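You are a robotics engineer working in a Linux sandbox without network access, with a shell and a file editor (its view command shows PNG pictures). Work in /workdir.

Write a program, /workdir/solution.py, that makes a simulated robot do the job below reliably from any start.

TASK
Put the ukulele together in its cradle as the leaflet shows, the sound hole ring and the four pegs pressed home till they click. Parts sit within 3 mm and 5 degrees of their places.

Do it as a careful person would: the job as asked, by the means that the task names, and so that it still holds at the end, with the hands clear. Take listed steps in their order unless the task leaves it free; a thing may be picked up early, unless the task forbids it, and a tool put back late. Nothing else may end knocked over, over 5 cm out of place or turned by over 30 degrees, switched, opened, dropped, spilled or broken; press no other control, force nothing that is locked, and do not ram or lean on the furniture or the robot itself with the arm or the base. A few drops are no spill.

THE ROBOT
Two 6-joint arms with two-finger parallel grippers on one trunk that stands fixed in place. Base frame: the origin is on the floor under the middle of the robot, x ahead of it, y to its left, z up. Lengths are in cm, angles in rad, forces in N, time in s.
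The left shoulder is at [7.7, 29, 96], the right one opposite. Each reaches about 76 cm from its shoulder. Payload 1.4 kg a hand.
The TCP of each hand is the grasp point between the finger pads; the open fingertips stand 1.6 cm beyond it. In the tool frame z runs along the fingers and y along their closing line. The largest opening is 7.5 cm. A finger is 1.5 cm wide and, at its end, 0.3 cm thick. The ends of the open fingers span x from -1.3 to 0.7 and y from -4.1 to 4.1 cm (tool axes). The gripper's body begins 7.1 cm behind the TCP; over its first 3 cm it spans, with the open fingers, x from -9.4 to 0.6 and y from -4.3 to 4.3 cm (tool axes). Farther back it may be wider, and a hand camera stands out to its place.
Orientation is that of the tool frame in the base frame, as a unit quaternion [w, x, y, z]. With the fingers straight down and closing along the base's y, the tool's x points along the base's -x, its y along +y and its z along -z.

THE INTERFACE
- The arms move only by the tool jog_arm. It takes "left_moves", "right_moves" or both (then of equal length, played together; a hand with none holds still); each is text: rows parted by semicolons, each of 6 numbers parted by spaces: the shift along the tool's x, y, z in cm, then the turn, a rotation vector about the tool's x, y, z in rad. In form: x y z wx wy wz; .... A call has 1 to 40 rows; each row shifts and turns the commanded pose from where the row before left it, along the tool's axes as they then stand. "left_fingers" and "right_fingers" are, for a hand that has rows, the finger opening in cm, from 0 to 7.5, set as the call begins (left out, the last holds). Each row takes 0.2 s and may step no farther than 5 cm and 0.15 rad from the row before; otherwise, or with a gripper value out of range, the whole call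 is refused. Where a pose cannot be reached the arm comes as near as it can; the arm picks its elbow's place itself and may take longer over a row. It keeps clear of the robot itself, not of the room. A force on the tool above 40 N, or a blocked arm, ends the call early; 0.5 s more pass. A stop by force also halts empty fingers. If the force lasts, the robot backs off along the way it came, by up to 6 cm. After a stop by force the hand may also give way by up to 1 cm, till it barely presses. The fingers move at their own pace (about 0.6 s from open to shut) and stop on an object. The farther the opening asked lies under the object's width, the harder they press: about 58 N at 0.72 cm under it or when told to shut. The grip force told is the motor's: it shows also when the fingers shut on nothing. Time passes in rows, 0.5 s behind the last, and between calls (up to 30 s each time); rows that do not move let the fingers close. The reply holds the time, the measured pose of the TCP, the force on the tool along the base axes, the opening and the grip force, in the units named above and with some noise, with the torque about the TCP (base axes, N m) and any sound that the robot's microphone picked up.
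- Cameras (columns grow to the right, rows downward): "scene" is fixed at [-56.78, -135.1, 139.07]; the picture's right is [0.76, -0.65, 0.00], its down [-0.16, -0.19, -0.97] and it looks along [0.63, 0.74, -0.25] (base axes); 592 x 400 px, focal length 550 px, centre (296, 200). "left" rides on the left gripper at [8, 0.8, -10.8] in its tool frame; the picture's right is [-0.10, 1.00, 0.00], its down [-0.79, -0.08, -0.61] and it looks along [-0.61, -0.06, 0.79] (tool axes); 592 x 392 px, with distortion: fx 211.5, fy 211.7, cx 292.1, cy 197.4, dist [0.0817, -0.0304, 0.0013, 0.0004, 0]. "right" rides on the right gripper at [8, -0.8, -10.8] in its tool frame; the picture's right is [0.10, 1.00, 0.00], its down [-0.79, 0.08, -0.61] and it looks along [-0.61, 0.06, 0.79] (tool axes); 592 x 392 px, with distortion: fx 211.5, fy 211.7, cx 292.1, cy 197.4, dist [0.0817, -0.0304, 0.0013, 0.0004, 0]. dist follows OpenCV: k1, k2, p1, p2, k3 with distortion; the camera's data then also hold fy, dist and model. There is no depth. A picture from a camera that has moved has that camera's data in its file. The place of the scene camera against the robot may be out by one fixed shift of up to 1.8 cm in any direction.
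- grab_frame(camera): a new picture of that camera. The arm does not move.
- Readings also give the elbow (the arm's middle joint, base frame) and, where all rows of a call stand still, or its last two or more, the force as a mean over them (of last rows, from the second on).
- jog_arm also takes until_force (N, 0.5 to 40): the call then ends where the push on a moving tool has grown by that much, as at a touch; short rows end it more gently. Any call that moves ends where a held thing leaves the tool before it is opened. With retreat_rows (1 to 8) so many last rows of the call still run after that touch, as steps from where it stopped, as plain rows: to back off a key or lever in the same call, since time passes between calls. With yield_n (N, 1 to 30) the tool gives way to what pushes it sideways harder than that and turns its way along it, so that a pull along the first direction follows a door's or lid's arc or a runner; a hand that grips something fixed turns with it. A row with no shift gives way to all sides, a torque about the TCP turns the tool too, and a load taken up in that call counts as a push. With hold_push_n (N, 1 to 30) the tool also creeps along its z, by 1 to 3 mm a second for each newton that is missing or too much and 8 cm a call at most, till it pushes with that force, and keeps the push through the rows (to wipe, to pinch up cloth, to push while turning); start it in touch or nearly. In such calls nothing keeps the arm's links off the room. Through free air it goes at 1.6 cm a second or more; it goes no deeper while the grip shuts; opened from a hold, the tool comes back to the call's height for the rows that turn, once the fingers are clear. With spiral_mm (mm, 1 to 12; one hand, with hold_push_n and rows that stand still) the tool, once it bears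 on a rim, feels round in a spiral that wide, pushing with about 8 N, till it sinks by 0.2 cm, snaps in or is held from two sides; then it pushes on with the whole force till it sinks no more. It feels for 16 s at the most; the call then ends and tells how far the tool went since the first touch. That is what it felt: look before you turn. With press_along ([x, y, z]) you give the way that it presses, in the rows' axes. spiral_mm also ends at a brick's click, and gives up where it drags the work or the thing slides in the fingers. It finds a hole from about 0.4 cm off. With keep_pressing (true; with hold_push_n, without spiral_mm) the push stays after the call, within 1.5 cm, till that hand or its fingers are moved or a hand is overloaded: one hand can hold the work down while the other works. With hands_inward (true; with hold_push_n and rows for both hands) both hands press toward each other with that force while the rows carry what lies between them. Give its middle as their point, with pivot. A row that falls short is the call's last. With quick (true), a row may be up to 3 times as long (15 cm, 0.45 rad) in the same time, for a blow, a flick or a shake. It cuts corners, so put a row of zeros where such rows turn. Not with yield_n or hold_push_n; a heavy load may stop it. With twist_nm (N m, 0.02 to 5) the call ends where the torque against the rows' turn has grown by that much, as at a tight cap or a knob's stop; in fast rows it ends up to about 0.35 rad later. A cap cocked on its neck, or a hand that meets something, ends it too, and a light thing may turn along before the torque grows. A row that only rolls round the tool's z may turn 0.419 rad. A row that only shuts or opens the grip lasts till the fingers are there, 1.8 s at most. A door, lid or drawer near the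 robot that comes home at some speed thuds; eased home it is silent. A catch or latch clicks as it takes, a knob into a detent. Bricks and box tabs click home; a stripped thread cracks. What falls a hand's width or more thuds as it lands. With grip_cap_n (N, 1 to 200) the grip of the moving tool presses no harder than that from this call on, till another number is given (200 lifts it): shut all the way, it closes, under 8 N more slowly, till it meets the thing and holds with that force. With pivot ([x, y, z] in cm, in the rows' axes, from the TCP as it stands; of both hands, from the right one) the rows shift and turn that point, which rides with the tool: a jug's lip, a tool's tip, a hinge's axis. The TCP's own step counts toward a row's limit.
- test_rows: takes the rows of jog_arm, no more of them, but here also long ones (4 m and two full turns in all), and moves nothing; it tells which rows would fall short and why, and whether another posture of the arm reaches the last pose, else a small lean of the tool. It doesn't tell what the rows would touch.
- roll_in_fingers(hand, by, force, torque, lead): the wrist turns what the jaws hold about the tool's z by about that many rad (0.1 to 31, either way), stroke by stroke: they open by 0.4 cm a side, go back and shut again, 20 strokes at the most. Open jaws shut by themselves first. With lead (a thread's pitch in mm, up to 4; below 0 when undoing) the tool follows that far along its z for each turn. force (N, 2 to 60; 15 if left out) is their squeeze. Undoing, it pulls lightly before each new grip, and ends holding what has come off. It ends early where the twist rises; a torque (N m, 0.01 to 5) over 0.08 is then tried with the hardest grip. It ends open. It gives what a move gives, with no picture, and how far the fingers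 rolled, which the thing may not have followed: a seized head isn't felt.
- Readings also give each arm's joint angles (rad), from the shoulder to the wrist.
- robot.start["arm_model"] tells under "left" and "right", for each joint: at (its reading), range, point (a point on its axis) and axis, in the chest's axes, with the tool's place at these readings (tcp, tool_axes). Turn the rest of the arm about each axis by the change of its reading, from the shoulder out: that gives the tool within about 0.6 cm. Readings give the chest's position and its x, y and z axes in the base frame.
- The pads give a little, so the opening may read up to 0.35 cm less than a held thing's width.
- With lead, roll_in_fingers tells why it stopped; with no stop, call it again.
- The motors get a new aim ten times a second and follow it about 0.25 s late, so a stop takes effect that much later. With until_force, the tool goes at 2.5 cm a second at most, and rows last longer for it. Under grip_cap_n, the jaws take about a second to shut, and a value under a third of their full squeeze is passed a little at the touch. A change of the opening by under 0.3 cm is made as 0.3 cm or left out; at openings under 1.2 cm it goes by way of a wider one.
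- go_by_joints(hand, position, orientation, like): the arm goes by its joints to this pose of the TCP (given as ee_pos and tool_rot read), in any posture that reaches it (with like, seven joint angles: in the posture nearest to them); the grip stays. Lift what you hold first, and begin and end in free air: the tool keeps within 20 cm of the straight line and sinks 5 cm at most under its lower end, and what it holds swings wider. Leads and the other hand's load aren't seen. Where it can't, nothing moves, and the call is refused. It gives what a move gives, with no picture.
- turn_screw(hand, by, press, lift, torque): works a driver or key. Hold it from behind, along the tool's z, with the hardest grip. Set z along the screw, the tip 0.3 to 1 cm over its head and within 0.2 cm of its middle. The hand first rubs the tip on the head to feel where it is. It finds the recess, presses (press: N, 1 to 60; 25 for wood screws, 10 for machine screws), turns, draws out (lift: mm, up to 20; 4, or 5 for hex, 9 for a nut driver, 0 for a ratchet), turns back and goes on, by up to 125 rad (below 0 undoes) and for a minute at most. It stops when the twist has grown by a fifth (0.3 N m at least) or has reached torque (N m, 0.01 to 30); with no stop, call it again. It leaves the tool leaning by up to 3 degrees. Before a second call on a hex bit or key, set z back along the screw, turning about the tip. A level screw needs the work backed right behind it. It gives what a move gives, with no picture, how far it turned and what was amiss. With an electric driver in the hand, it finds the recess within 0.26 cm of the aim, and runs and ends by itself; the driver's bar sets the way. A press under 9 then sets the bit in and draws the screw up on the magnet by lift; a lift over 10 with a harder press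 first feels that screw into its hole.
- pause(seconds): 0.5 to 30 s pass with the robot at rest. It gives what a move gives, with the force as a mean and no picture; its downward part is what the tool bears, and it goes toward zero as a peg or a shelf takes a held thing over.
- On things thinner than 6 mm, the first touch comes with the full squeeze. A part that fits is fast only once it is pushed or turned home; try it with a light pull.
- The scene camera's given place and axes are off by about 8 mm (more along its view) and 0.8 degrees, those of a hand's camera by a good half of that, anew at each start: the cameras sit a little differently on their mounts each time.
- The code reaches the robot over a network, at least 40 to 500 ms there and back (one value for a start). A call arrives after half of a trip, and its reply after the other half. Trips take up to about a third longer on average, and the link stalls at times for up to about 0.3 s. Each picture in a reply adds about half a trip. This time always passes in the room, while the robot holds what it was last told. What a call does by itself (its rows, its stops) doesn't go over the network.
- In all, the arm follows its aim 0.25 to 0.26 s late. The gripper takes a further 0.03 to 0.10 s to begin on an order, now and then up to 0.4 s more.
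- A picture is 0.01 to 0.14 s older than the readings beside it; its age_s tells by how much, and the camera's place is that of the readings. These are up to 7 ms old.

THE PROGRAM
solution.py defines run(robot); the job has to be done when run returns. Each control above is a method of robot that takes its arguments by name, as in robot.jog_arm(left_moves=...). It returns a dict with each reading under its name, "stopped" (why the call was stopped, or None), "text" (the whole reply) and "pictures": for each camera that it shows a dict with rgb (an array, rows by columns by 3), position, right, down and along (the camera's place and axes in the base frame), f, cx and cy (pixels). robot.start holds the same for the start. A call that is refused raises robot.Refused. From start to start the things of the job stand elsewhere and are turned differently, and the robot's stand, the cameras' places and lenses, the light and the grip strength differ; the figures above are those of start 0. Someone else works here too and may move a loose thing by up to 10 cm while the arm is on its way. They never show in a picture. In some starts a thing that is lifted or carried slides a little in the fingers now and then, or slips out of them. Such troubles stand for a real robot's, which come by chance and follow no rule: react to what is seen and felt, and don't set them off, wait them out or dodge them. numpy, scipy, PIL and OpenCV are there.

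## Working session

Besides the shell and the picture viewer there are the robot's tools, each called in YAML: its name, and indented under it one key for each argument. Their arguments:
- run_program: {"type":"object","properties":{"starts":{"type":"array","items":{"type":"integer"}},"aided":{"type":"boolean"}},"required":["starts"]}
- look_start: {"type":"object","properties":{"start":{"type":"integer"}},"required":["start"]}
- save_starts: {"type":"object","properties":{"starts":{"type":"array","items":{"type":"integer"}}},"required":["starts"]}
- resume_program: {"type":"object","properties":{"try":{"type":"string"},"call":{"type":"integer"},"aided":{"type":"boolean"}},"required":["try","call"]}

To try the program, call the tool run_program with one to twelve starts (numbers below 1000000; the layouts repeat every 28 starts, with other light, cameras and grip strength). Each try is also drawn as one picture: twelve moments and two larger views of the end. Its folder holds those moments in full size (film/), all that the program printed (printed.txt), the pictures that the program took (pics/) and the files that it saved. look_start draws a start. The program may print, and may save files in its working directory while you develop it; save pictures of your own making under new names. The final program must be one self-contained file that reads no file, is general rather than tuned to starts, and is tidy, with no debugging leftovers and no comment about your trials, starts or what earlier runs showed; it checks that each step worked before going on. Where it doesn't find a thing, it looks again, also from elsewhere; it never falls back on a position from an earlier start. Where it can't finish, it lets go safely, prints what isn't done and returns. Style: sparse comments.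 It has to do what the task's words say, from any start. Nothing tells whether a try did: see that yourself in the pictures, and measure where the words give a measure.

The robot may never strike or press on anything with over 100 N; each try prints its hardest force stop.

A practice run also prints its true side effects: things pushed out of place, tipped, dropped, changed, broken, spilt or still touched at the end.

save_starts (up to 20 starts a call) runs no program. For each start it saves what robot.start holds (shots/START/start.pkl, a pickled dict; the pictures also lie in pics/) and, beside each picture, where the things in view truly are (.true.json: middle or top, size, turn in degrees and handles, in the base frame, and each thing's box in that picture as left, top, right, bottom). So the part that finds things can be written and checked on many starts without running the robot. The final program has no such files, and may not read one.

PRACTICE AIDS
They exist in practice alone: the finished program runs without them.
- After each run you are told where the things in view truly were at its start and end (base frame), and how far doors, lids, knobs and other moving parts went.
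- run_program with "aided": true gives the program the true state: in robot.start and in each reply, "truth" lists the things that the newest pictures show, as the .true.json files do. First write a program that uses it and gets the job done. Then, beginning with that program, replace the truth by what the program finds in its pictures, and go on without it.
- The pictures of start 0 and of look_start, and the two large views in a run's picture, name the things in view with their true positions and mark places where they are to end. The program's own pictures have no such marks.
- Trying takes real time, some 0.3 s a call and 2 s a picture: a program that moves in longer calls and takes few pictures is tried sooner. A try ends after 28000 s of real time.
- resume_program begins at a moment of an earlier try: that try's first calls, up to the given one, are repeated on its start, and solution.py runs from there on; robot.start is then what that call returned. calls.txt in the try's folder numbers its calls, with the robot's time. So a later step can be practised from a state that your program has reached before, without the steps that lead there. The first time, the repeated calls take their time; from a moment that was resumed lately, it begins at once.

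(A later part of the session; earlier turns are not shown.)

```bash
cd /workdir/runs; for s in 20; do echo "== $s"; sed 's/  */ /g; s/\[ /[/g; s/, /,/g' 042_start$s/log.txt | awk '/^ROUTE nut 0.01/{f=1} /^insert nut 2/{print; exit} f' | awk '/^gripped/{g=1} g' | grep -v "settle\|snap\|^ adv" | cut -c1-170; done
```

```text
== 20
gripped nut 0.51 0.37 [0.05 -0.03 -0.07 -0.10 0.07 -0.30]
look right 0.85 [-0.06 0.03 0.08 0.02 -0.00 0.07] body 0.90 125 neck 0.00 0 bridge 1.00 11 nut 0.86 21
 held [0.04 0.02 0.01 0.29 -0.66 0.04] [-14.79 -3.82 3.26] [0.65 0.96] T[35.8,9.7,78.2] y-126.0 t2 T[48.2,-14.3,78.7] y-96.0 t0
travel right (np.int64(4),0,6) [-0.13 -30.21 10.06]
look right 0.81 [-0.03 0.13 -0.45 -0.09 -0.43 0.02] body 0.92 84 neck 0.74 388 bridge 0.79 191 peg 0.96 83 peg 0.97 73 peg 0.91 93 peg 0.98 67 nut 0.82 22
 held [-0.00 0.01 -0.02 0.27 -0.12 0.13] [-0.00 -30.09 8.82] [0.85 0.57] T[47.8,-18.0,83.8] y-96.0 t1 T[48.2,-14.3,78.7] y-96.0 t0
look right 0.80 [-0.02 0.01 0.07 -0.12 -0.00 -0.03] body 0.92 68 neck 0.72 413 bridge 0.78 204 peg 0.91 84 peg 0.97 74 peg 0.94 98 peg 0.98 73 nut 0.91 22
 held [0.01 0.01 -0.01 0.23 -0.17 0.09] [-0.09 -30.24 7.13] [0.05 0.22] T[47.7,-18.2,82.1] y-97.0 t1 T[48.2,-14.3,78.7] y-96.0 t0
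 wip 0.84 0.14 [0.10 -0.00 0.17] [0.04 -30.67 5.46] [0.04 -0.19 -0.00] T[47.7,-18.7,81.0] y-96.0 t7 T[48.2,-14.3,78.6] y-96.0 t0
 wip 0.49 0 [-0.00 -0.00 0.27] [-0.07 -30.32 5.57] [0.13 -0.16 -0.22] T[47.6,-18.4,81.1] y-96.0 t7 T[48.1,-14.3,78.7] y-96.0 t0
 wip 0.40 0.06 [0.07 -0.00 0.30] [0.01 -30.24 5.60] [0.17 -0.07 -0.29] T[47.7,-18.3,81.1] y-96.0 t7 T[48.1,-14.3,78.7] y-96.0 t0
 wip 0.24 0.05 [0.11 -0.00 0.31] [0.04 -30.08 5.61] [0.02 -0.20 0.10] T[47.8,-18.1,81.1] y-96.0 t7 T[48.1,-14.3,78.7] y-96.0 t0
 wip 0.21 0.18 [0.03 -0.00 0.29] [-0.03 -30.05 5.59] [0.05 -0.01 0.08] T[47.7,-18.1,81.1] y-96.0 t7 T[48.1,-14.3,78.7] y-96.0 t0
 wip 0.15 0.26 [0.04 -0.00 0.29] [-0.02 -29.99 5.59] [-0.05 -0.05 0.03] T[47.7,-18.1,81.1] y-96.0 t7 T[48.1,-14.3,78.7] y-96.0 t0
 wip 0.13 0.39 [0.08 -0.00 0.19] [0.01 -29.96 5.48] [-0.08 -0.13 -0.00] T[47.8,-18.1,81.0] y-96.0 t7 T[48.1,-14.2,78.7] y-96.0 t1
 wip 0.11 0.53 [0.06 -0.00 0.18] [-0.01 -29.95 5.47] [-0.08 -0.12 0.04] T[47.8,-18.1,81.0] y-96.0 t7 T[48.1,-14.2,78.7] y-96.0 t1
 wip 0.11 0.67 [0.05 -0.00 0.17] [-0.02 -29.94 5.46] [-0.08 -0.10 0.16] T[47.8,-18.1,81.0] y-96.0 t7 T[48.1,-14.2,78.7] y-96.0 t1
 wip 0.05 0.77 [0.04 -0.00 0.17] [-0.02 -29.89 5.46] [0.01 -0.14 0.05] T[47.7,-18.0,81.0] y-96.0 t7 T[48.1,-14.2,78.7] y-96.0 t1
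 wip 0.03 0.89 [0.02 -0.00 0.18] [-0.04 -29.86 5.48] [-0.08 -0.07 0.05] T[47.7,-18.0,81.0] y-96.0 t7 T[48.1,-14.2,78.7] y-96.0 t1
against 0.18 [0.02 0.32 0.00] T[47.7,-18.0,81.0] y-96.0 t7 T[48.1,-14.2,78.7] y-96.0 t1
 twist 0.00 0.23 [0.23 0.05 0.00] T[47.9,-18.2,81.1] y-95.0 t7 T[48.1,-14.2,78.7] y-96.0 t0
 twist 1.50 0.06 [0.30 0.16 0.00] T[47.9,-18.1,80.9] y-96.0 t7 T[48.1,-14.2,78.7] y-96.0 t0
 twist 0.00 0.05 [0.34 0.19 0.00] T[48.0,-18.1,80.8] y-97.0 t7 T[48.1,-14.2,78.7] y-96.0 t0
 twist -1.50 0.14 [0.24 0.11 0.00] T[47.9,-18.1,81.0] y-97.0 t7 T[48.1,-14.2,78.7] y-96.0 t0
 wip 0.39 0.12 [0.26 -0.00 -0.00] [0.19 -30.10 5.30] [0.20 -0.37 -0.37] T[47.9,-18.1,80.8] y-96.0 t7 T[48.1,-14.2,78.7] y-96.0 t0
 wip 0.37 0.26 [0.30 -0.00 0.02] [0.23 -30.12 5.31] [0.02 -0.56 -0.24] T[47.9,-18.2,80.8] y-96.0 t7 T[48.1,-14.2,78.7] y-96.0 t0
 wip 0.28 0.32 [0.07 -0.00 0.09] [0.01 -30.20 5.38] [0.04 -0.09 0.15] T[47.7,-18.2,80.9] y-96.0 t7 T[48.1,-14.3,78.7] y-96.0 t0
 wip 0.24 0.43 [0.05 -0.00 0.10] [-0.02 -30.24 5.40] [-0.06 -0.02 -0.06] T[47.7,-18.2,80.9] y-96.0 t7 T[48.1,-14.3,78.7] y-96.0 t0
 wip 0.18 0.51 [-0.01 -0.00 0.09] [-0.08 -30.31 5.38] [-0.04 -0.04 -0.02] T[47.7,-18.2,80.9] y-96.0 t7 T[48.1,-14.3,78.7] y-96.0 t0
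 wip 0.16 0.65 [0.03 -0.00 0.10] [-0.04 -30.32 5.40] [-0.06 -0.16 -0.01] T[47.7,-18.2,80.9] y-96.0 t7 T[48.1,-14.3,78.7] y-96.0 t0
back 0.10 [0.03 -0.14 -0.00] T[47.7,-18.2,80.9] y-96.0 t7 T[48.1,-14.3,78.7] y-96.0 t0
look right 0.78 [0.07 0.03 0.01 0.24 0.20 0.00] body 0.93 60 neck 0.71 454 bridge 0.78 214 peg 0.99 78 peg 0.90 83 peg 0.95 72 nut 0.58 21
 held [-0.00 -0.00 -0.01 0.02 0.05 0.04] [0.79 -30.15 6.28] [1.71 0.05] T[48.6,-18.2,81.3] y-96.0 t1 T[48.1,-14.3,78.7] y-96.0 t0
insert nut 0 False 0.41 [0.94 0.02 0.00] T[48.6,-18.2,81.3] y-96.0 t1 T[48.1,-14.3,78.7] y-96.0 t0
look right 0.79 [-0.09 -0.01 0.04 -0.03 -0.23 -0.17] body 0.92 65 neck 0.71 415 bridge 0.79 206 peg 0.91 83 peg 0.98 73 peg 0.90 98 peg 0.97 67 nut 0.82 22
 held [0.01 0.01 -0.01 0.18 -0.05 0.07] [-0.08 -30.15 7.08] [0.26 -0.05] T[47.7,-18.1,82.1] y-97.0 t2 T[48.1,-14.3,78.7] y-96.0 t0
 wip 0.71 0.10 [0.03 -0.00 0.17] [-0.10 -30.54 5.49] [0.01 -0.11 -0.11] T[47.6,-18.6,81.1] y-97.0 t7 T[48.1,-14.3,78.6] y-96.0 t0
 wip 0.48 0.02 [-0.00 -0.00 0.22] [-0.13 -30.31 5.54] [-0.11 -0.06 0.21] T[47.6,-18.4,81.1] y-97.0 t7 T[48.1,-14.3,78.7] y-96.0 t0
 wip 0.44 0.12 [-0.05 0.00 0.26] [-0.18 -30.27 5.58] [0.32 -0.05 0.21] T[47.5,-18.3,81.2] y-97.0 t6 T[48.1,-14.3,78.7] y-96.0 t0
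 wip 0.27 0.11 [-0.06 0.00 0.27] [-0.19 -30.10 5.59] [0.05 0.08 -0.25] T[47.6,-18.2,81.2] y-96.0 t7 T[48.1,-14.3,78.7] y-96.0 t0
 wip 0.20 0.19 [-0.06 0.00 0.09] [-0.19 -30.03 5.41] [0.11 0.31 0.14] T[47.5,-18.1,81.0] y-97.0 t7 T[48.1,-14.3,78.7] y-96.0 t0
 wip 0.16 0.29 [-0.06 0.00 0.05] [-0.18 -29.99 5.36] [0.12 0.29 0.07] T[47.5,-18.1,81.0] y-97.0 t7 T[48.1,-14.3,78.7] y-96.0 t0
 wip 0.16 0.44 [-0.06 0.00 -0.04] [-0.19 -29.98 5.28] [0.12 0.23 0.17] T[47.6,-18.1,80.9] y-97.0 t7 T[48.1,-14.2,78.6] y-96.0 t0
 wip 0.15 0.58 [-0.00 0.00 -0.11] [-0.13 -29.98 5.21] [0.05 0.06 -0.02] T[47.6,-18.1,80.8] y-97.0 t7 T[48.1,-14.2,78.7] y-97.0 t0
 wip 0.10 0.69 [0.01 0.00 -0.10] [-0.12 -29.93 5.22] [-0.13 -0.14 0.01] T[47.6,-18.1,80.8] y-97.0 t7 T[48.1,-14.2,78.7] y-97.0 t0
 wip 0.10 0.84 [-0.01 0.00 -0.10] [-0.14 -29.93 5.22] [-0.13 -0.11 0.01] T[47.6,-18.1,80.8] y-97.0 t7 T[48.1,-14.2,78.7] y-97.0 t0
 wip 0.07 0.96 [-0.02 0.00 -0.11] [-0.15 -29.90 5.21] [-0.16 -0.01 -0.06] T[47.6,-18.1,80.8] y-97.0 t7 T[48.1,-14.2,78.7] y-96.0 t0
 wip 0.06 1.09 [-0.02 0.00 -0.11] [-0.15 -29.88 5.21] [-0.14 0.09 -0.06] T[47.6,-18.1,80.8] y-97.0 t7 T[48.1,-14.2,78.7] y-96.0 t0
against -0.11 [-0.02 0.29 0.00] T[47.6,-18.1,80.8] y-97.0 t7 T[48.1,-14.2,78.7] y-96.0 t0
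 twist 0.00 -0.15 [-0.04 0.14 -0.00] T[47.6,-18.1,80.8] y-96.0 t7 T[48.1,-14.2,78.7] y-96.0 t0
 twist 1.50 -0.10 [-0.03 0.17 -0.00] T[47.6,-18.1,80.8] y-97.0 t7 T[48.1,-14.2,78.7] y-96.0 t0
 twist 0.00 -0.14 [-0.02 0.14 -0.00] T[47.5,-18.1,80.8] y-98.0 t7 T[48.1,-14.2,78.6] y-97.0 t1
 twist -1.50 -0.13 [-0.09 0.10 -0.00] T[47.5,-18.1,80.8] y-97.0 t7 T[48.0,-14.2,78.7] y-97.0 t0
 wip 0.35 0.11 [-0.04 0.00 -0.09] [-0.17 -30.12 5.23] [0.08 0.18 0.19] T[47.5,-18.1,80.8] y-97.0 t7 T[48.0,-14.2,78.7] y-97.0 t0
 wip 0.34 0.24 [-0.01 0.00 -0.07] [-0.13 -30.14 5.25] [-0.06 -0.28 0.15] T[47.5,-18.1,80.8] y-97.0 t7 T[48.0,-14.2,78.7] y-97.0 t0
 wip 0.25 0.30 [-0.07 0.00 0.08] [-0.20 -30.23 5.40] [0.16 -0.03 0.09] T[47.5,-18.2,81.0] y-97.0 t7 T[48.0,-14.2,78.7] y-97.0 t0
 wip -0.13 0.07 [0.02 -0.00 0.24] [-0.11 -30.61 5.56] [0.36 0.05 -0.19] T[47.6,-18.6,81.2] y-97.0 t7 T[48.0,-14.3,78.7] y-97.0 t0
back 0.24 [0.02 -0.43 -0.00] T[47.6,-18.6,81.2] y-97.0 t7 T[48.0,-14.3,78.7] y-97.0 t0
look right 0.80 [-0.03 0.04 -0.04 -0.12 0.04 0.08] body 0.96 59 neck 0.69 389 bridge 0.79 213 peg 0.93 81 peg 0.99 73 peg 0.95 98 peg 0.95 70 nut 0.65 20
 held [-0.01 0.00 -0.01 0.10 0.09 0.08] [-0.25 -30.70 6.06] [-0.40 -0.12] T[47.4,-18.6,81.1] y-97.0 t2 T[48.0,-14.2,78.6] y-97.0 t0
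insert nut 1 False 0.20 [-0.01 -0.55 -0.00] T[47.4,-18.6,81.1] y-97.0 t2 T[48.0,-14.2,78.6] y-97.0 t0
look right 0.80 [0.05 -0.02 -0.06 -0.03 0.02 0.04] body 0.94 68 neck 0.71 410 bridge 0.78 203 peg 0.95 87 peg 0.99 72 peg 0.91 93 peg 0.94 66 nut 0.91 22
 held [0.02 0.01 -0.01 0.18 -0.20 0.12] [-0.24 -30.10 7.30] [0.39 0.28] T[47.5,-18.0,82.3] y-97.0 t2 T[48.0,-14.2,78.7] y-97.0 t0
 wip 0.78 0.11 [-0.01 0.00 0.10] [-0.27 -30.58 5.41] [0.26 -0.15 -0.08] T[47.4,-18.7,81.0] y-97.0 t6 T[48.0,-14.2,78.6] y-97.0 t0
 wip 0.67 0.15 [0.01 -0.00 0.20] [-0.25 -30.47 5.51] [0.16 -0.13 -0.05] T[47.4,-18.6,81.0] y-97.0 t6 T[48.0,-14.2,78.6] y-97.0 t0
 wip 0.63 0.27 [-0.02 0.00 0.19] [-0.28 -30.44 5.50] [0.07 -0.04 0.01] T[47.4,-18.6,81.0] y-97.0 t6 T[48.0,-14.2,78.6] y-97.0 t0
 wip 0.60 0.38 [-0.02 0.00 0.14] [-0.28 -30.40 5.46] [-0.03 -0.01 0.01] T[47.4,-18.5,81.0] y-97.0 t6 T[48.0,-14.2,78.6] y-97.0 t0
 wip 0.54 0.47 [-0.02 0.00 0.15] [-0.28 -30.34 5.46] [-0.02 0.13 0.09] T[47.4,-18.5,81.0] y-97.0 t6 T[48.0,-14.2,78.6] y-97.0 t0
 wip 0.28 0.37 [0.06 -0.00 0.17] [-0.19 -30.09 5.48] [-0.48 -0.06 0.05] T[47.5,-18.2,81.1] y-97.0 t7 T[48.0,-14.2,78.6] y-97.0 t0
 wip 0.16 0.39 [-0.13 0.00 -0.04] [-0.38 -29.96 5.27] [0.40 0.28 0.11] T[47.4,-18.1,80.8] y-97.0 t6 T[48.0,-14.2,78.6] y-97.0 t0
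 wip 0.13 0.51 [-0.11 0.00 -0.07] [-0.37 -29.93 5.25] [0.39 0.27 0.08] T[47.4,-18.1,80.8] y-97.0 t6 T[48.0,-14.2,78.7] y-97.0 t0
 wip 0.07 0.60 [-0.08 0.00 -0.12] [-0.33 -29.87 5.19] [0.13 0.17 -0.29] T[47.4,-18.0,80.8] y-97.0 t6 T[48.0,-14.2,78.6] y-97.0 t1
 wip 0.06 0.74 [-0.08 0.00 -0.21] [-0.34 -29.86 5.10] [0.11 0.12 -0.18] T[47.4,-18.0,80.7] y-97.0 t6 T[48.0,-14.1,78.5] y-97.0 t1
 wip -0.03 0.80 [-0.13 0.00 -0.21] [-0.38 -29.77 5.10] [-0.16 0.24 -0.17] T[47.4,-18.0,80.7] y-97.0 t6 T[48.0,-14.1,78.5] y-97.0 t1
against -0.21 [-0.12 0.38 -0.00] T[47.4,-18.0,80.7] y-97.0 t6 T[48.0,-14.1,78.5] y-97.0 t1
 twist 0.00 -0.10 [-0.18 0.22 -0.00] T[47.3,-18.0,80.8] y-96.0 t6 T[47.9,-14.1,78.6] y-97.0 t0
 twist 1.50 -0.14 [-0.12 0.32 -0.00] T[47.3,-18.0,80.7] y-97.0 t6 T[47.9,-14.1,78.6] y-97.0 t1
 twist 0.00 -0.18 [-0.18 0.32 -0.00] T[47.3,-18.0,80.7] y-98.0 t7 T[47.9,-14.1,78.5] y-97.0 t1
 twist -1.50 -0.07 [-0.21 0.24 -0.00] T[47.3,-18.0,80.8] y-97.0 t6 T[47.9,-14.1,78.6] y-97.0 t0
 wip 0.45 0.06 [-0.20 0.00 0.00] [-0.45 -30.00 5.31] [-0.02 0.12 0.01] T[47.3,-18.0,80.8] y-97.0 t6 T[47.9,-14.1,78.7] y-97.0 t0
 wip 0.42 0.18 [-0.18 0.00 -0.00] [-0.44 -30.04 5.31] [-0.02 0.12 -0.13] T[47.3,-18.0,80.9] y-97.0 t7 T[47.9,-14.1,78.7] y-97.0 t0
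 wip 0.36 0.27 [-0.05 0.00 -0.02] [-0.31 -30.09 5.29] [0.14 0.26 -0.02] T[47.4,-18.1,80.9] y-97.0 t6 T[47.9,-14.1,78.7] y-97.0 t0
 wip 0.33 0.40 [-0.00 0.00 -0.02] [-0.26 -30.12 5.30] [0.23 0.15 -0.03] T[47.5,-18.1,80.8] y-97.0 t6 T[47.9,-14.2,78.7] y-97.0 t0
 wip 0.33 0.54 [0.01 -0.00 -0.02] [-0.24 -30.13 5.29] [-0.11 -0.05 -0.06] T[47.5,-18.1,80.8] y-97.0 t7 T[47.9,-14.2,78.7] y-97.0 t0
 wip 0.31 0.67 [0.03 -0.00 -0.02] [-0.23 -30.14 5.29] [-0.06 -0.08 -0.06] T[47.5,-18.1,80.8] y-97.0 t7 T[47.9,-14.2,78.7] y-97.0 t0
back -0.02 [0.03 0.01 0.00] T[47.5,-18.1,80.8] y-97.0 t7 T[47.9,-14.2,78.7] y-97.0 t0
look right 0.79 [-0.03 -0.00 0.06 0.13 0.21 -0.12] body 0.98 61 neck 0.70 419 bridge 0.79 218 peg 0.91 54 peg 0.98 77 peg 0.89 87 peg 0.89 68 nut 0.65 10
 held [-0.01 0.02 0.01 0.05 0.15 -0.11] [-0.29 -30.08 5.85] [0.78 0.38] T[47.4,-18.0,80.9] y-97.0 t1 T[47.9,-14.2,78.6] y-97.0 t0
insert nut 2 True -0.01 [0.14 -0.00 0.00] T[47.4,-18.0,80.9] y-97.0 t1 T[47.9,-14.2,78.6] y-97.0 t0
```

```bash
cd /workdir/dev; wc src/*.py; cat src/i_hands.py
```

```text
    80    253   1889 src/a_base.py
   270   1599  13068 src/b_shapes.py
   193   1459  10793 src/c_vision.py
   298   2128  15696 src/d_arm.py
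   124   1009   7642 src/e_find.py
   195   1538  10772 src/f_parts.py
   218   1686  12075 src/g_space.py
   297   2142  17220 src/h_scene.py
   453   2678  22748 src/i_hands.py
   276   1332  12785 src/j_job.py
  2404  15824 124688 total
# ---------------------------------------------------------------- handling

# Where a part is pressed on, how far the fingers are open for that, and the force.
PRESSES = dict(neck=((0, .7, 0), .6, 12), fretboard=((0, -7, .56), 2, 5), nut=((0, 0, 1.1), 1.5, 3), ring=((0, 0, .32), 4.35, 18),
               bridge=((0, .6, .9), 2, 6), saddle=((0, 0, 1.1), 1.5, 3))
# Places across a peg hole to try, and how far from home a peg may be to stay in its hole and to fit between the fingers.
POKES = ((0, 0), (0, .18), (0, -.18), (.2, .05), (-.2, .05), (.15, .32), (-.15, .32), (.2, -.25), (-.2, -.25))
THREADED, SQUEEZABLE = 3.5, 3.15
LIGHT, FIRMER = .35, .6  # loads for feeling, as the cm by which they would bend the arm
DIPS = dict(ring=8 * DEG, saddle=5 * DEG)
DEEP = 2.6  # a neck that is no farther from home than this would lift the body with it


class Fit:
    """A held part on its way into a seat."""

    def __init__(self, arm, seat, turn):
        self.arm, self.part, self.seat, self.turn, self.tilt = arm, arm.held, seat, turn, 0 * Z

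    @property
    def probes(self):
        return apply(self.part.T, self.seat.probes)

    def goal(self, short=0., off=0 * Z, twist=0.):
        """The tool's pose with the part so far short of its place, beside it, tilted and twisted."""
        twisted = turned_about(self.seat.probes.mean(0), rot(self.tilt + twist * Z))
        return moved(self.seat.T @ twisted @ self.turn @ inv(self.part.T), off - short * self.seat.way)

    def left(self):
        return self.arm.short_of(self.goal(), self.probes, self.seat.way)

    def off(self):
        return (apply(self.arm.T, self.probes) - apply(self.goal(self.left()), self.probes)).mean(0)

    def hover(self, clearance, off=0 * Z, tolerance=.04, tries=8):
        self.arm.settle(self.goal(self.seat.entry + clearance, off), self.probes, self.seat.way, tolerance, tries)

    def advance(self, short, off, twist=0., **options):
        return self.arm.advance(self.goal(short, off, twist), self.probes, self.seat.way, **options)

    def touch_down(self, height, off):
        """Lowers the part lightly onto what lies about so high over its place."""
        self.hover(.4 + 2 * norm(self.tilt), off, .06)
        self.advance(height + .25 + 2 * norm(self.tilt), off, stride=.2, patience=1.)
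        self.advance(-.3, off, stride=.2, patience=.4, most=.6)
        self.bear()
        return self.left()

    def bear(self, depth=LIGHT):
        self.arm.bear(self.probes.mean(0), depth)

    def wipe(self, way, beyond, most, until=lambda: False, off=0 * Z, steer=.7):
        """Slides the part over what it bears on, till it is caught or so far beyond its place."""
        return self.arm.wipe(self.goal(0, off + beyond * way), self.probes.mean(0), way, LIGHT, most, steer, until)

    def tip(self, tilt):
        """Changes the part's tilt while it bears on its seat."""
        before, turn, self.tilt = self.goal(), norm(tilt - self.tilt), tilt
        self.bear()
        if turn:
            self.arm.follow([before @ step(share * gap(before, self.goal())) for share in np.linspace(0, 1, 2 + int(turn / .025))])
            self.bear()

    def twist(self, angles, until=lambda: False):
        """Turns the part to and fro under the load that it bears."""
        for a, b in zip(angles, angles[1:]):
            for start in np.arange(a, b, 1.5 * np.sign(b - a)):
                if until():
                    return
                self.arm.follow([self.goal(twist=(start + k * np.sign(b - a) / 2) * DEG) for k in range(4)])
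                log('  twist', start, self.left(), self.off(), truth(self.part)) #DEV

    def back_out(self, clearance):
        self.arm.relax()
        self.arm.line(moved(self.arm.T, (self.left() - self.seat.entry - clearance) * self.seat.way), .5)


class Hands(Scene):
    """The moves that touch things."""

    def take_hold(self, arm, T, width, name, on_floor=False):
        way = T[:3, 2]
        arm.exit = -3.5 * way
        arm.settle(backed(T, 1.6), FINGERTIPS, way, .08)
        if arm.advance(T, FINGERTIPS, way, stride=.45) and arm.short_of(T, FINGERTIPS, way) > .3:
            raise Trouble('the fingers met something beside the %s' % name)
        arm.relax()
        arm.settle(T, FINGERTIPS, 0 * way, .08, 10)
        if on_floor:
            arm.advance(T, FINGERTIPS, -Z, .4, .15, patience=.5)
        arm.grip(0)
        log('gripped', name, width, arm.opening, gap(T, arm.T) * (1, 1, 1, 57, 57, 57)) #DEV
        arm.relax()
        return width - .5 < arm.opening < width + .3

    def pick(self, arm, part, grasp, hole=None):
        grasps = GRASPS[part.name]
        G, span, planned = grasps.approach[grasp], grasps.span[grasp], part.T @ grasps.approach[grasp]
        self.travel(arm, backed(planned, HOVER), opening_for(span, GAP + .4))
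        part.loosen(.3, 3)
        view = self.look(arm, part)
        if part.name == 'bridge':
            self.face(part, view)
        if part.name == 'ring':
            part.T = min((part.T @ turn for turn in SYMMETRIES['ring']), key=lambda T: norm(gap(planned, T @ G)[3:]))
        change = gap(planned, part.T @ G)
        if norm(change[:3]) > 1.2 or norm(change[3:]) > 10 * DEG:
            raise Trouble('the %s lies otherwise than planned' % part.name)
        part.tried.append((arm, grasp))
        arm.line(backed(part.T @ G, 2), opening=opening_for(span))
        self.look(arm, part, *[self.neck] * bool(hole))
        if hole:
            part.T = hole.hanging(part)
        if not self.take_hold(arm, part.T @ G, grasps.width[grasp], part.name, grasps.up[grasp, 2] == 0):
            self.lose(part)
            raise Trouble('the %s was missed' % part.name)
        tip = pose(FINGERTIPS[0])
        slip = gap(tip, inv(arm.T) @ part.T @ G @ tip) * (1, 0, 1, 0, 1, 0)
        part.T, part.riding, part.flat, arm.held = tip @ step(slip) @ inv(grasps.T[grasp] @ tip), True, False, part
        part.cov, part.not_at, part.handled, arm.exit = part.doubt(.04, 1.5), [], True, 3 * Z

    def lift(self, arm):
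        arm.retreat(moved(arm.T, 2.8 * Z), .8)
        arm.exit = None
        self.look(arm, arm.held)

    def leave(self, arm):
        """Opens the fingers a little and draws them back."""
        arm.relax()
        T, part, arm.exit = arm.T, arm.held, -3.5 * arm.T[:3, 2]
        arm.grip(min(arm.opening + 1, 7.5))
        if part:
            part.T, part.riding, part.flat, arm.held = T @ part.T, False, False, None
            part.cov = part.doubt(.12, 2.5)
        arm.retreat(backed(arm.T, 2), .6)
        arm.retreat(moved(backed(arm.T, 2), Z), 1.5, max(arm.opening, 4))
        arm.exit = None

    def put_down(self, arm, spot):
        part = arm.held
        self.travel(arm, moved(spot @ inv(part.T), 2 * Z))
        if part.found:
            self.look(arm, part)
        arm.exit = 3 * Z
        arm.advance(spot @ inv(part.T), FINGERTIPS, -Z, .2, .35, patience=.6)
        self.leave(arm)
        if part.name == 'peg' and lies_on_side(part):
            self.lose(part)
            self.find(part)
            return
        if part.name != 'peg':
            middle, yaw = apply(spot, part.middle), rotvec(part.T[:3, :3] @ spot[:3, :3].T)[2]
            part.T = moved(turned_about(middle, rot(yaw * Z)) @ spot, (part.place - middle) * (1, 1, 0))
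            part.flat, part.cov = part.name != 'neck', part.doubt((.15, .15, .03), (.3, .3, 2.5))
        self.look(arm, part)

    def lay_aside(self, arm):
        space, part = self.space(), arm.held
        spots, cost = free_spots(part, space, laid(self.placed(arm)))
        tool = spots @ inv(part.T)
        cost = cost + strain(arm, [tool, backed(tool, 4)], [(space, moved(tool, .3 * Z), min(arm.opening + 1, 7.5))]).clip(0, 50)
        cost = cost + 50 * (leeway(arm.joints(tool)) < 0) + .03 * norm(tool[:, :3, 3] - arm.T[:3, 3])
        if not len(cost):
            raise Trouble('there is no room for the %s' % part.name)
        self.put_down(arm, spots[cost.argmin()])

    def insert(self, fit):
        """Brings the held part over its seat and feels it in."""
        arm, part, seat = fit.arm, fit.part, fit.seat
        feel = dict(neck=self.sink_neck, nut=self.slide_nut).get(part.name, self.wipe_in)
        for attempt in range(4):
            if not attempt or part.name == 'fretboard':
                self.travel(arm, fit.goal(seat.entry + 1.5, -5.5 * X * (part.name == 'fretboard')))
                self.look(arm, part, *[self.neck] * (seat.carrier is self.neck))
            if part.name == 'fretboard':
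                arm.line(fit.goal(seat.entry + 1.2))
            arm.line(fit.goal(seat.entry + .45))
            fit.hover(.45, tolerance=.1, tries=4)
            self.look(arm, part, *[self.neck] * (part.name == 'nut'))
            arm.exit = (seat.entry + 1) * Z
            done = feel(fit, np.cross(self.random.normal(0, .025 * min(attempt, 4), 3), Z))
            log('insert', part.name, attempt, done, fit.left(), fit.off(), truth(part)) #DEV
            if done:
                return
            fit.back_out(.35)
        raise Trouble('the %s does not go in' % part.name)

    def sink_neck(self, fit, off):
        """Tips the neck so that one corner of its dovetail dips into the socket, and wipes that corner into its place.
        There the heel may still bear on the rim, so it is drawn back a little."""
        arm, seat, side = fit.arm, fit.seat, self.random.choice((-1, 1))
        corner, entered = unit(side * X + Y), lambda: fit.left() < seat.entry - .6
        fit.tilt = np.array([-2.5, 3 * side, 0]) * DEG
        fit.touch_down(seat.entry, off - .35 * corner)
        for way, beyond, most in (corner, .45, 1.), (-Y, .35, .6):
            fit.wipe(way, beyond, most, entered, steer=0)
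            fit.bear(FIRMER)
        fit.twist((0, 3, -3, 0), entered)
        for pitch in (-.7, -3, 1.3, -5, -.7):
            if entered() and fit.left() > .15:
                fit.tilt = pitch * DEG * X
                arm.relax()
                arm.line(fit.goal(fit.left(), fit.off()))
                arm.press(fit.goal(), apply(fit.part.T, seat.probes.mean(0) + 2 * Z), seat.way, 3, sway=1.3 * DEG)
        fit.tilt = 0 * Z
        arm.relax()
        return fit.left() < DEEP

    def wipe_in(self, fit, off):
        """Sets the part down beside its seat, which tells the rim's height, and wipes it to and fro till it drops.
        One that goes into a hollow dips its leading edge."""
        kind, entry = fit.seat.kind, fit.seat.entry
        ahead = fit.seat.T[:3, 0] if kind == 'saddle' else unit(fit.arm.T[:3, 0] * (-1, -1, 0))
        across = np.cross(Z, ahead)
        fit.tilt = dip = DIPS.get(kind, 0) * across
        rim = fit.touch_down(entry, off - .55 * ahead)
        dropped = lambda: fit.left() < min(entry if kind in DIPS else rim, entry) - .26
        for k, (side, aside) in enumerate(((1, 0), (-1, .09), (1, -.09))):
            if k:
                fit.tip(side * dip)
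            caught = fit.wipe(side * ahead, .52, 1., dropped, off + aside * across, .7 * (kind != 'ring'))
            log('caught', caught, fit.left(), fit.off(), truth(fit.part)) #DEV
            if caught or dropped():
                fit.tip(0 * Z)
                fit.bear(FIRMER)
                fit.twist((0, 4.5, -4.5, 0), dropped)
            log('wipe', k, caught, rim, fit.left(), fit.off(), truth(fit.part)) #DEV
            if dropped() or caught and k:
                break
        fit.tilt = 0 * Z
        return dropped()

    def slide_nut(self, fit, off):
        """Wipes the nut over the head to the fretboard's end and back. It leans, so that its rear edge catches in the groove."""
        arm, way = fit.arm, fit.seat.T[:3, 1]
        fit.tilt = NUT_TILT
        fit.touch_down(.2, -.45 * way)
        fit.wipe(way, .35, 1.)
        log('against', fit.left(), fit.off(), truth(fit.part)) #DEV
        fit.bear()
        fit.twist((0, 1.5, -1.5, 0))
        fit.wipe(-way, .3, .6)
        log('back', fit.left(), fit.off(), truth(fit.part)) #DEV
        fit.tip(0 * Z)
        arm.relax()
        self.look(arm, fit.part, self.neck)
        return fit.left() < .4 and (abs(fit.off()[:2]) < (.6, .22)).all()

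    def thread(self, fit):
        """Finds the hole with the peg's tip."""
        arm, part, seat = fit.arm, fit.part, fit.seat
        self.look(arm, part, self.neck)
        for y, z in POKES:
            fit.hover(1.5, tolerance=.1, tries=4)
            self.look(arm, part, self.neck)
            fit.hover(1.3, y * Y + z * Z, .07)
            arm.exit = -(seat.entry + 1) * seat.way
            fit.advance(seat.entry - 2.2, y * Y + z * Z, patience=.6, most=1.6)
            arm.relax()
            self.look(arm, part, self.neck)
            log('insert peg', y, z, fit.left(), fit.off(), seat.misfit(self.placed(arm)), truth(part)) #DEV
            if fit.left() < THREADED and seat.holds(self.placed(arm)):
                return
            fit.back_out(1.5)
        raise Trouble('the peg does not go in')

    def start_peg(self, fit, started):
        """Works the held peg in as far as it goes lightly; its tip circles in the hole to get past catches."""
        arm, part, seat = fit.arm, fit.part, fit.seat
        if started:
            arm.exit = -(seat.entry + 1) * seat.way
            self.look(arm, part, self.neck)
        else:
            self.travel(arm, fit.goal(seat.entry + 2))
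        if started and fit.left() > THREADED:
            fit.back_out(1.5)
        if fit.left() > THREADED:
            self.thread(fit)
        arm.exit = None
        for sway in (1.5, 2.5, 3.5, 2.5):
            if fit.left() < SQUEEZABLE - (.7 if started else .03):
                return
            arm.line(fit.goal(fit.left(), fit.off() * Y))
            arm.press(fit.goal(1.8, fit.off() * Y), apply(part.T, -6.3 * X), seat.way, 2.6, 0, .5, sway * DEG)
            arm.relax()
            self.look(arm, part, self.neck)
            log('wobble', sway, fit.left(), fit.off(), truth(part)) #DEV

    def squeeze_peg(self, part, seat):
        """Presses a started peg home between the fingers: one on its button, the other in the slot of the head."""
        span = lambda: BUTTON_TO_SLOT - seat.misfit(part)[0]
        free = lambda: min(.5, (7.5 - span()) / 2)
        holds = list(itertools.product((1, -1), np.arange(-45, 46, 7.5), (0, .3, -.3)))
        poses, space, options = np.array([seat.T @ vice(*hold, span(), free()) for hold in holds]), self.space(part), []
        for arm in self.arms:
            cost = strain(arm, [poses, backed(poses, 3)], [(space, poses, span() + 2 * free())])
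            cost += [(lean / 45) ** 2 + abs(aside) for _, lean, aside in holds]
            options.append((cost.min(), arm, holds[cost.argmin()]))
        cost, arm, hold = min(options, key=lambda option: option[0])
        log('SQUEEZE', cost, arm.name, hold, span()) #DEV
        if np.isinf(cost):
            raise Trouble('the peg cannot be pressed home')
        tool = lambda *width: seat.T @ vice(*hold, *width)
        self.travel(arm, backed(tool(span(), free()), 3), span() + 2 * free())
        self.look(arm, part, self.neck)
        arm.line(backed(tool(span(), free()), 1.4), opening=span() + 2 * free())
        self.look(arm, part, self.neck)
        if span() > BUTTON_TO_SLOT + SQUEEZABLE + .05:
            return arm
        T, tips = tool(span(), free()), np.outer((-1, 1), arm.opening / 2 * Y) + FINGERTIPS
        arm.exit, arm.heard, way = -3.5 * T[:3, 2], '', T[:3, 2]
        arm.settle(backed(T, 1.2), tips, way, .08, 5)
        arm.advance(backed(T, .3), tips, way, patience=1.)
        arm.advance(T, tips, way, .25 if span() < BUTTON_TO_SLOT + 2.5 else -.05, .15, patience=.4)
        arm.relax()
        if arm.short_of(T, tips, way) > .35:
            raise Trouble('the finger does not go into the slot')
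        width, stuck = span(), 0
        arm.grip(width - .1)
        while not arm.clicked() and stuck < 4:
            before, onward = arm.opening, np.clip(arm.opening - .3, BUTTON_TO_SLOT, width)
            rocks = [tool(onward) @ turned_about(FINGERTIPS[0], rot(1.5 * DEG * rot(a * np.pi / 4 * Y) @ X)) for a in range(9 * (stuck > 0))]
            arm.follow([tool(width), *rocks, tool(onward)], before - .5, 2)
            width, stuck = onward, stuck + 1 if arm.opening > before - .1 else 0
            log('  squeeze', arm.opening, stuck, gap(tool(arm.opening + .1), arm.T) * (1, 1, 1, 57, 57, 57), truth(part)) #DEV
            if arm.opening < BUTTON_TO_SLOT - .5:
                break
        seat.felt = arm.clicked()
        log('PEG', seat.felt, truth(part)) #DEV
        part.T = moved(part.T, np.clip(span() - arm.opening - .1, 0, span() - BUTTON_TO_SLOT) * seat.way)
        self.leave(arm)
        return arm

    @staticmethod
    def placed(arm):
        part = copy.copy(arm.held)
        part.T = arm.T @ part.T
        return part

    def touch(self, place, opening):
        """Sets the fingertips of one of the arms on a place; returns the arm and its pose."""
        space, options = self.space(), []
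        for arm in self.arms:
            turns = np.array([leaning(a * DEG, lean * DEG) for a in range(0, 360, 10) for lean in (8, 16, 24, 32, 40, 46, 52)])
            poses = np.array([pose(place() - R @ TIP, R) for R in turns])
            cost = strain(arm, [moved(poses, -1.5 * Z), moved(poses, 3 * Z)], [(space, moved(poses, .9 * Z), opening)])
            outward = unit((place() - shoulder(arm.side) - arm.errors[:3]) * (1, 1, 0))
            cost += 1.5 * (1 + turns[:, 2, 2]) + 2 * (1 + unit(turns[:, :, 0] * (1, 1, 0)) @ outward)
            options.append((cost.min() + .02 * norm(place() - arm.T[:3, 3]), arm, turns[cost.argmin()]))
        cost, arm, R = min(options, key=lambda option: option[0])
        if np.isinf(cost):
            raise Trouble('a place cannot be pressed on')
        log('touch', arm.name, cost, R[:, 2]) #DEV
        self.travel(arm, pose(place() + 2.2 * Z - R @ TIP, R), opening)
        self.look(arm)
        T, arm.exit = pose(place() - R @ TIP, R), 3.5 * Z
        arm.settle(moved(T, .9 * Z), TIP[None], -Z, .08, 4)
        arm.advance(T, TIP[None], -Z, 3, .3, patience=.5)
        return arm, T

    def withdraw(self, arm, opening=None):
        arm.relax()
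        if arm.exit is not None:
            shift, arm.exit = arm.exit, None
            arm.retreat(moved(arm.T, shift), opening=opening)

    def press_down(self, part, seat):
        spot, opening, limit = PRESSES[part.name]
        self.arms[0].heard = self.arms[1].heard = ''
        arm, T = self.touch(lambda: apply(part.T, spot), opening)
        flush = part is self.neck and (apply(arm.T, TIP) - apply(seat.T, spot))[2] < .2
        log('PRESSED', part.name, apply(arm.T, TIP) - apply(seat.T, spot), truth(part)) #DEV
        if not flush and not arm.clicked():
            arm.press(T, TIP, -Z, limit, 3)
        self.withdraw(arm, 5)
        seat.felt = arm.clicked() if seat.kind == 'ring' else flush
        return arm

    def pinch(self, parts, chosen, shift=(0, 0, 0), room=GAP):
        """Grips one of some fitted parts where it sits, by the easiest of the chosen grasps, shifted in the part's axes."""
        grasps, options = GRASPS[parts[0].name], []
        for part, arm in itertools.product(parts, self.arms):
            cost = grasps.cost[chosen] + strain_lying(arm, grasps, chosen, part.T, self.space(part))
            options.append((cost.min(), arm, part, chosen[cost.argmin()]))
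        cost, arm, part, k = min(options, key=lambda option: option[0])
        if np.isinf(cost):
            raise Trouble('the %s cannot be reached' % part.name)
        tool = lambda: part.T @ moved(grasps.T[k], shift)
        self.travel(arm, backed(tool(), 3), opening_for(grasps.width[k], room))
        self.look(arm, self.neck)
        if not self.take_hold(arm, tool(), grasps.width[k], part.name):
            raise Trouble('the %s was missed' % part.name)
        return arm, part

    def centre_nut(self, nut, seat):
        """Pinches the nut together with the neck, which makes their sides flush."""
        nut.move_to(seat.T)
        seat.carrier.riders.append(nut)
        try:
            arm, _ = self.pinch([nut], np.flatnonzero((GRASPS['nut'].up[:, 2] > .6) & (GRASPS['nut'].width > 3)), (0, .35, -.55), 1.9)
        finally:
            seat.carrier.riders.remove(nut)
        self.leave(arm)
        return arm

    def haul(self, shifts):
        """Slides the board along x with both hands, each by its own shift. The world frame goes with the board."""
        space, holds = self.space(), {}
        for arm in self.arms:
            cost, *holds[arm] = plan_haul(arm, shifts, space)
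            log('HAUL', arm.name, holds[arm][0], cost, apply(holds[arm][1], TIP), np.arccos(-holds[arm][1][2, 2]) / DEG) #DEV
            if np.isinf(cost):
                raise Trouble('the board cannot be held')
        for arm in self.arms:
            self.park(arm)
        for arm, (_, T, width) in holds.items():
            self.travel(arm, backed(T, 3), opening_for(width), alone=False)
            self.look(arm)
            if not self.take_hold(arm, T, width, 'board'):
                raise Trouble('the board was missed')
        ends = lambda: np.array([apply(arm.T, TIP) for arm in self.arms]) * (1, 1, 0)
        before, way = ends(), np.sign(sum(shifts)) * X
        left = {arm: shift * way[0] for arm, (shift, _, _) in holds.items()}
        pushes = {arm: arm.pushes(moved(arm.T, left[arm] * way), TIP, way, 1.2, rise=.4 * (way[0] < 0)) for arm in holds}
        try:
            for arm in self.arms * 40:
                if left[arm] > max(0, left[arm.partner] - 2):
                    force, left[arm] = next(pushes[arm])
                    if force > 16:
                        break
        finally:
            for arm in self.arms:
                arm.relax()
            after = ends()
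            turn = np.cross(unit(before[0] - before[1]), unit(after[0] - after[1]))
            self.rebase(pose(before.mean(0), rot(-turn)) @ pose(-after.mean(0)))
        for arm in self.arms:
            self.leave(arm)
        for arm in self.arms:
            self.look(arm)
            log('HAULED', self.table.T[:2, 3], rotvec(self.table.T[:3, :3])[2] / DEG, arm.errors[:3], truth(self.body)) #DEV

    def rebase(self, M):
        for arm in self.arms:
            arm.errors = arm.rebased(M)
            arm.unlearn()
        self.table.T, self.views = M @ self.table.T, []
        for part in self.standing():
            if part.floor() == TABLE_Z:
                part.T = M @ part.T
                part.loosen(.5, 2)
            elif part.points[:, 2].min() < -.4:
                self.lose(part)
```

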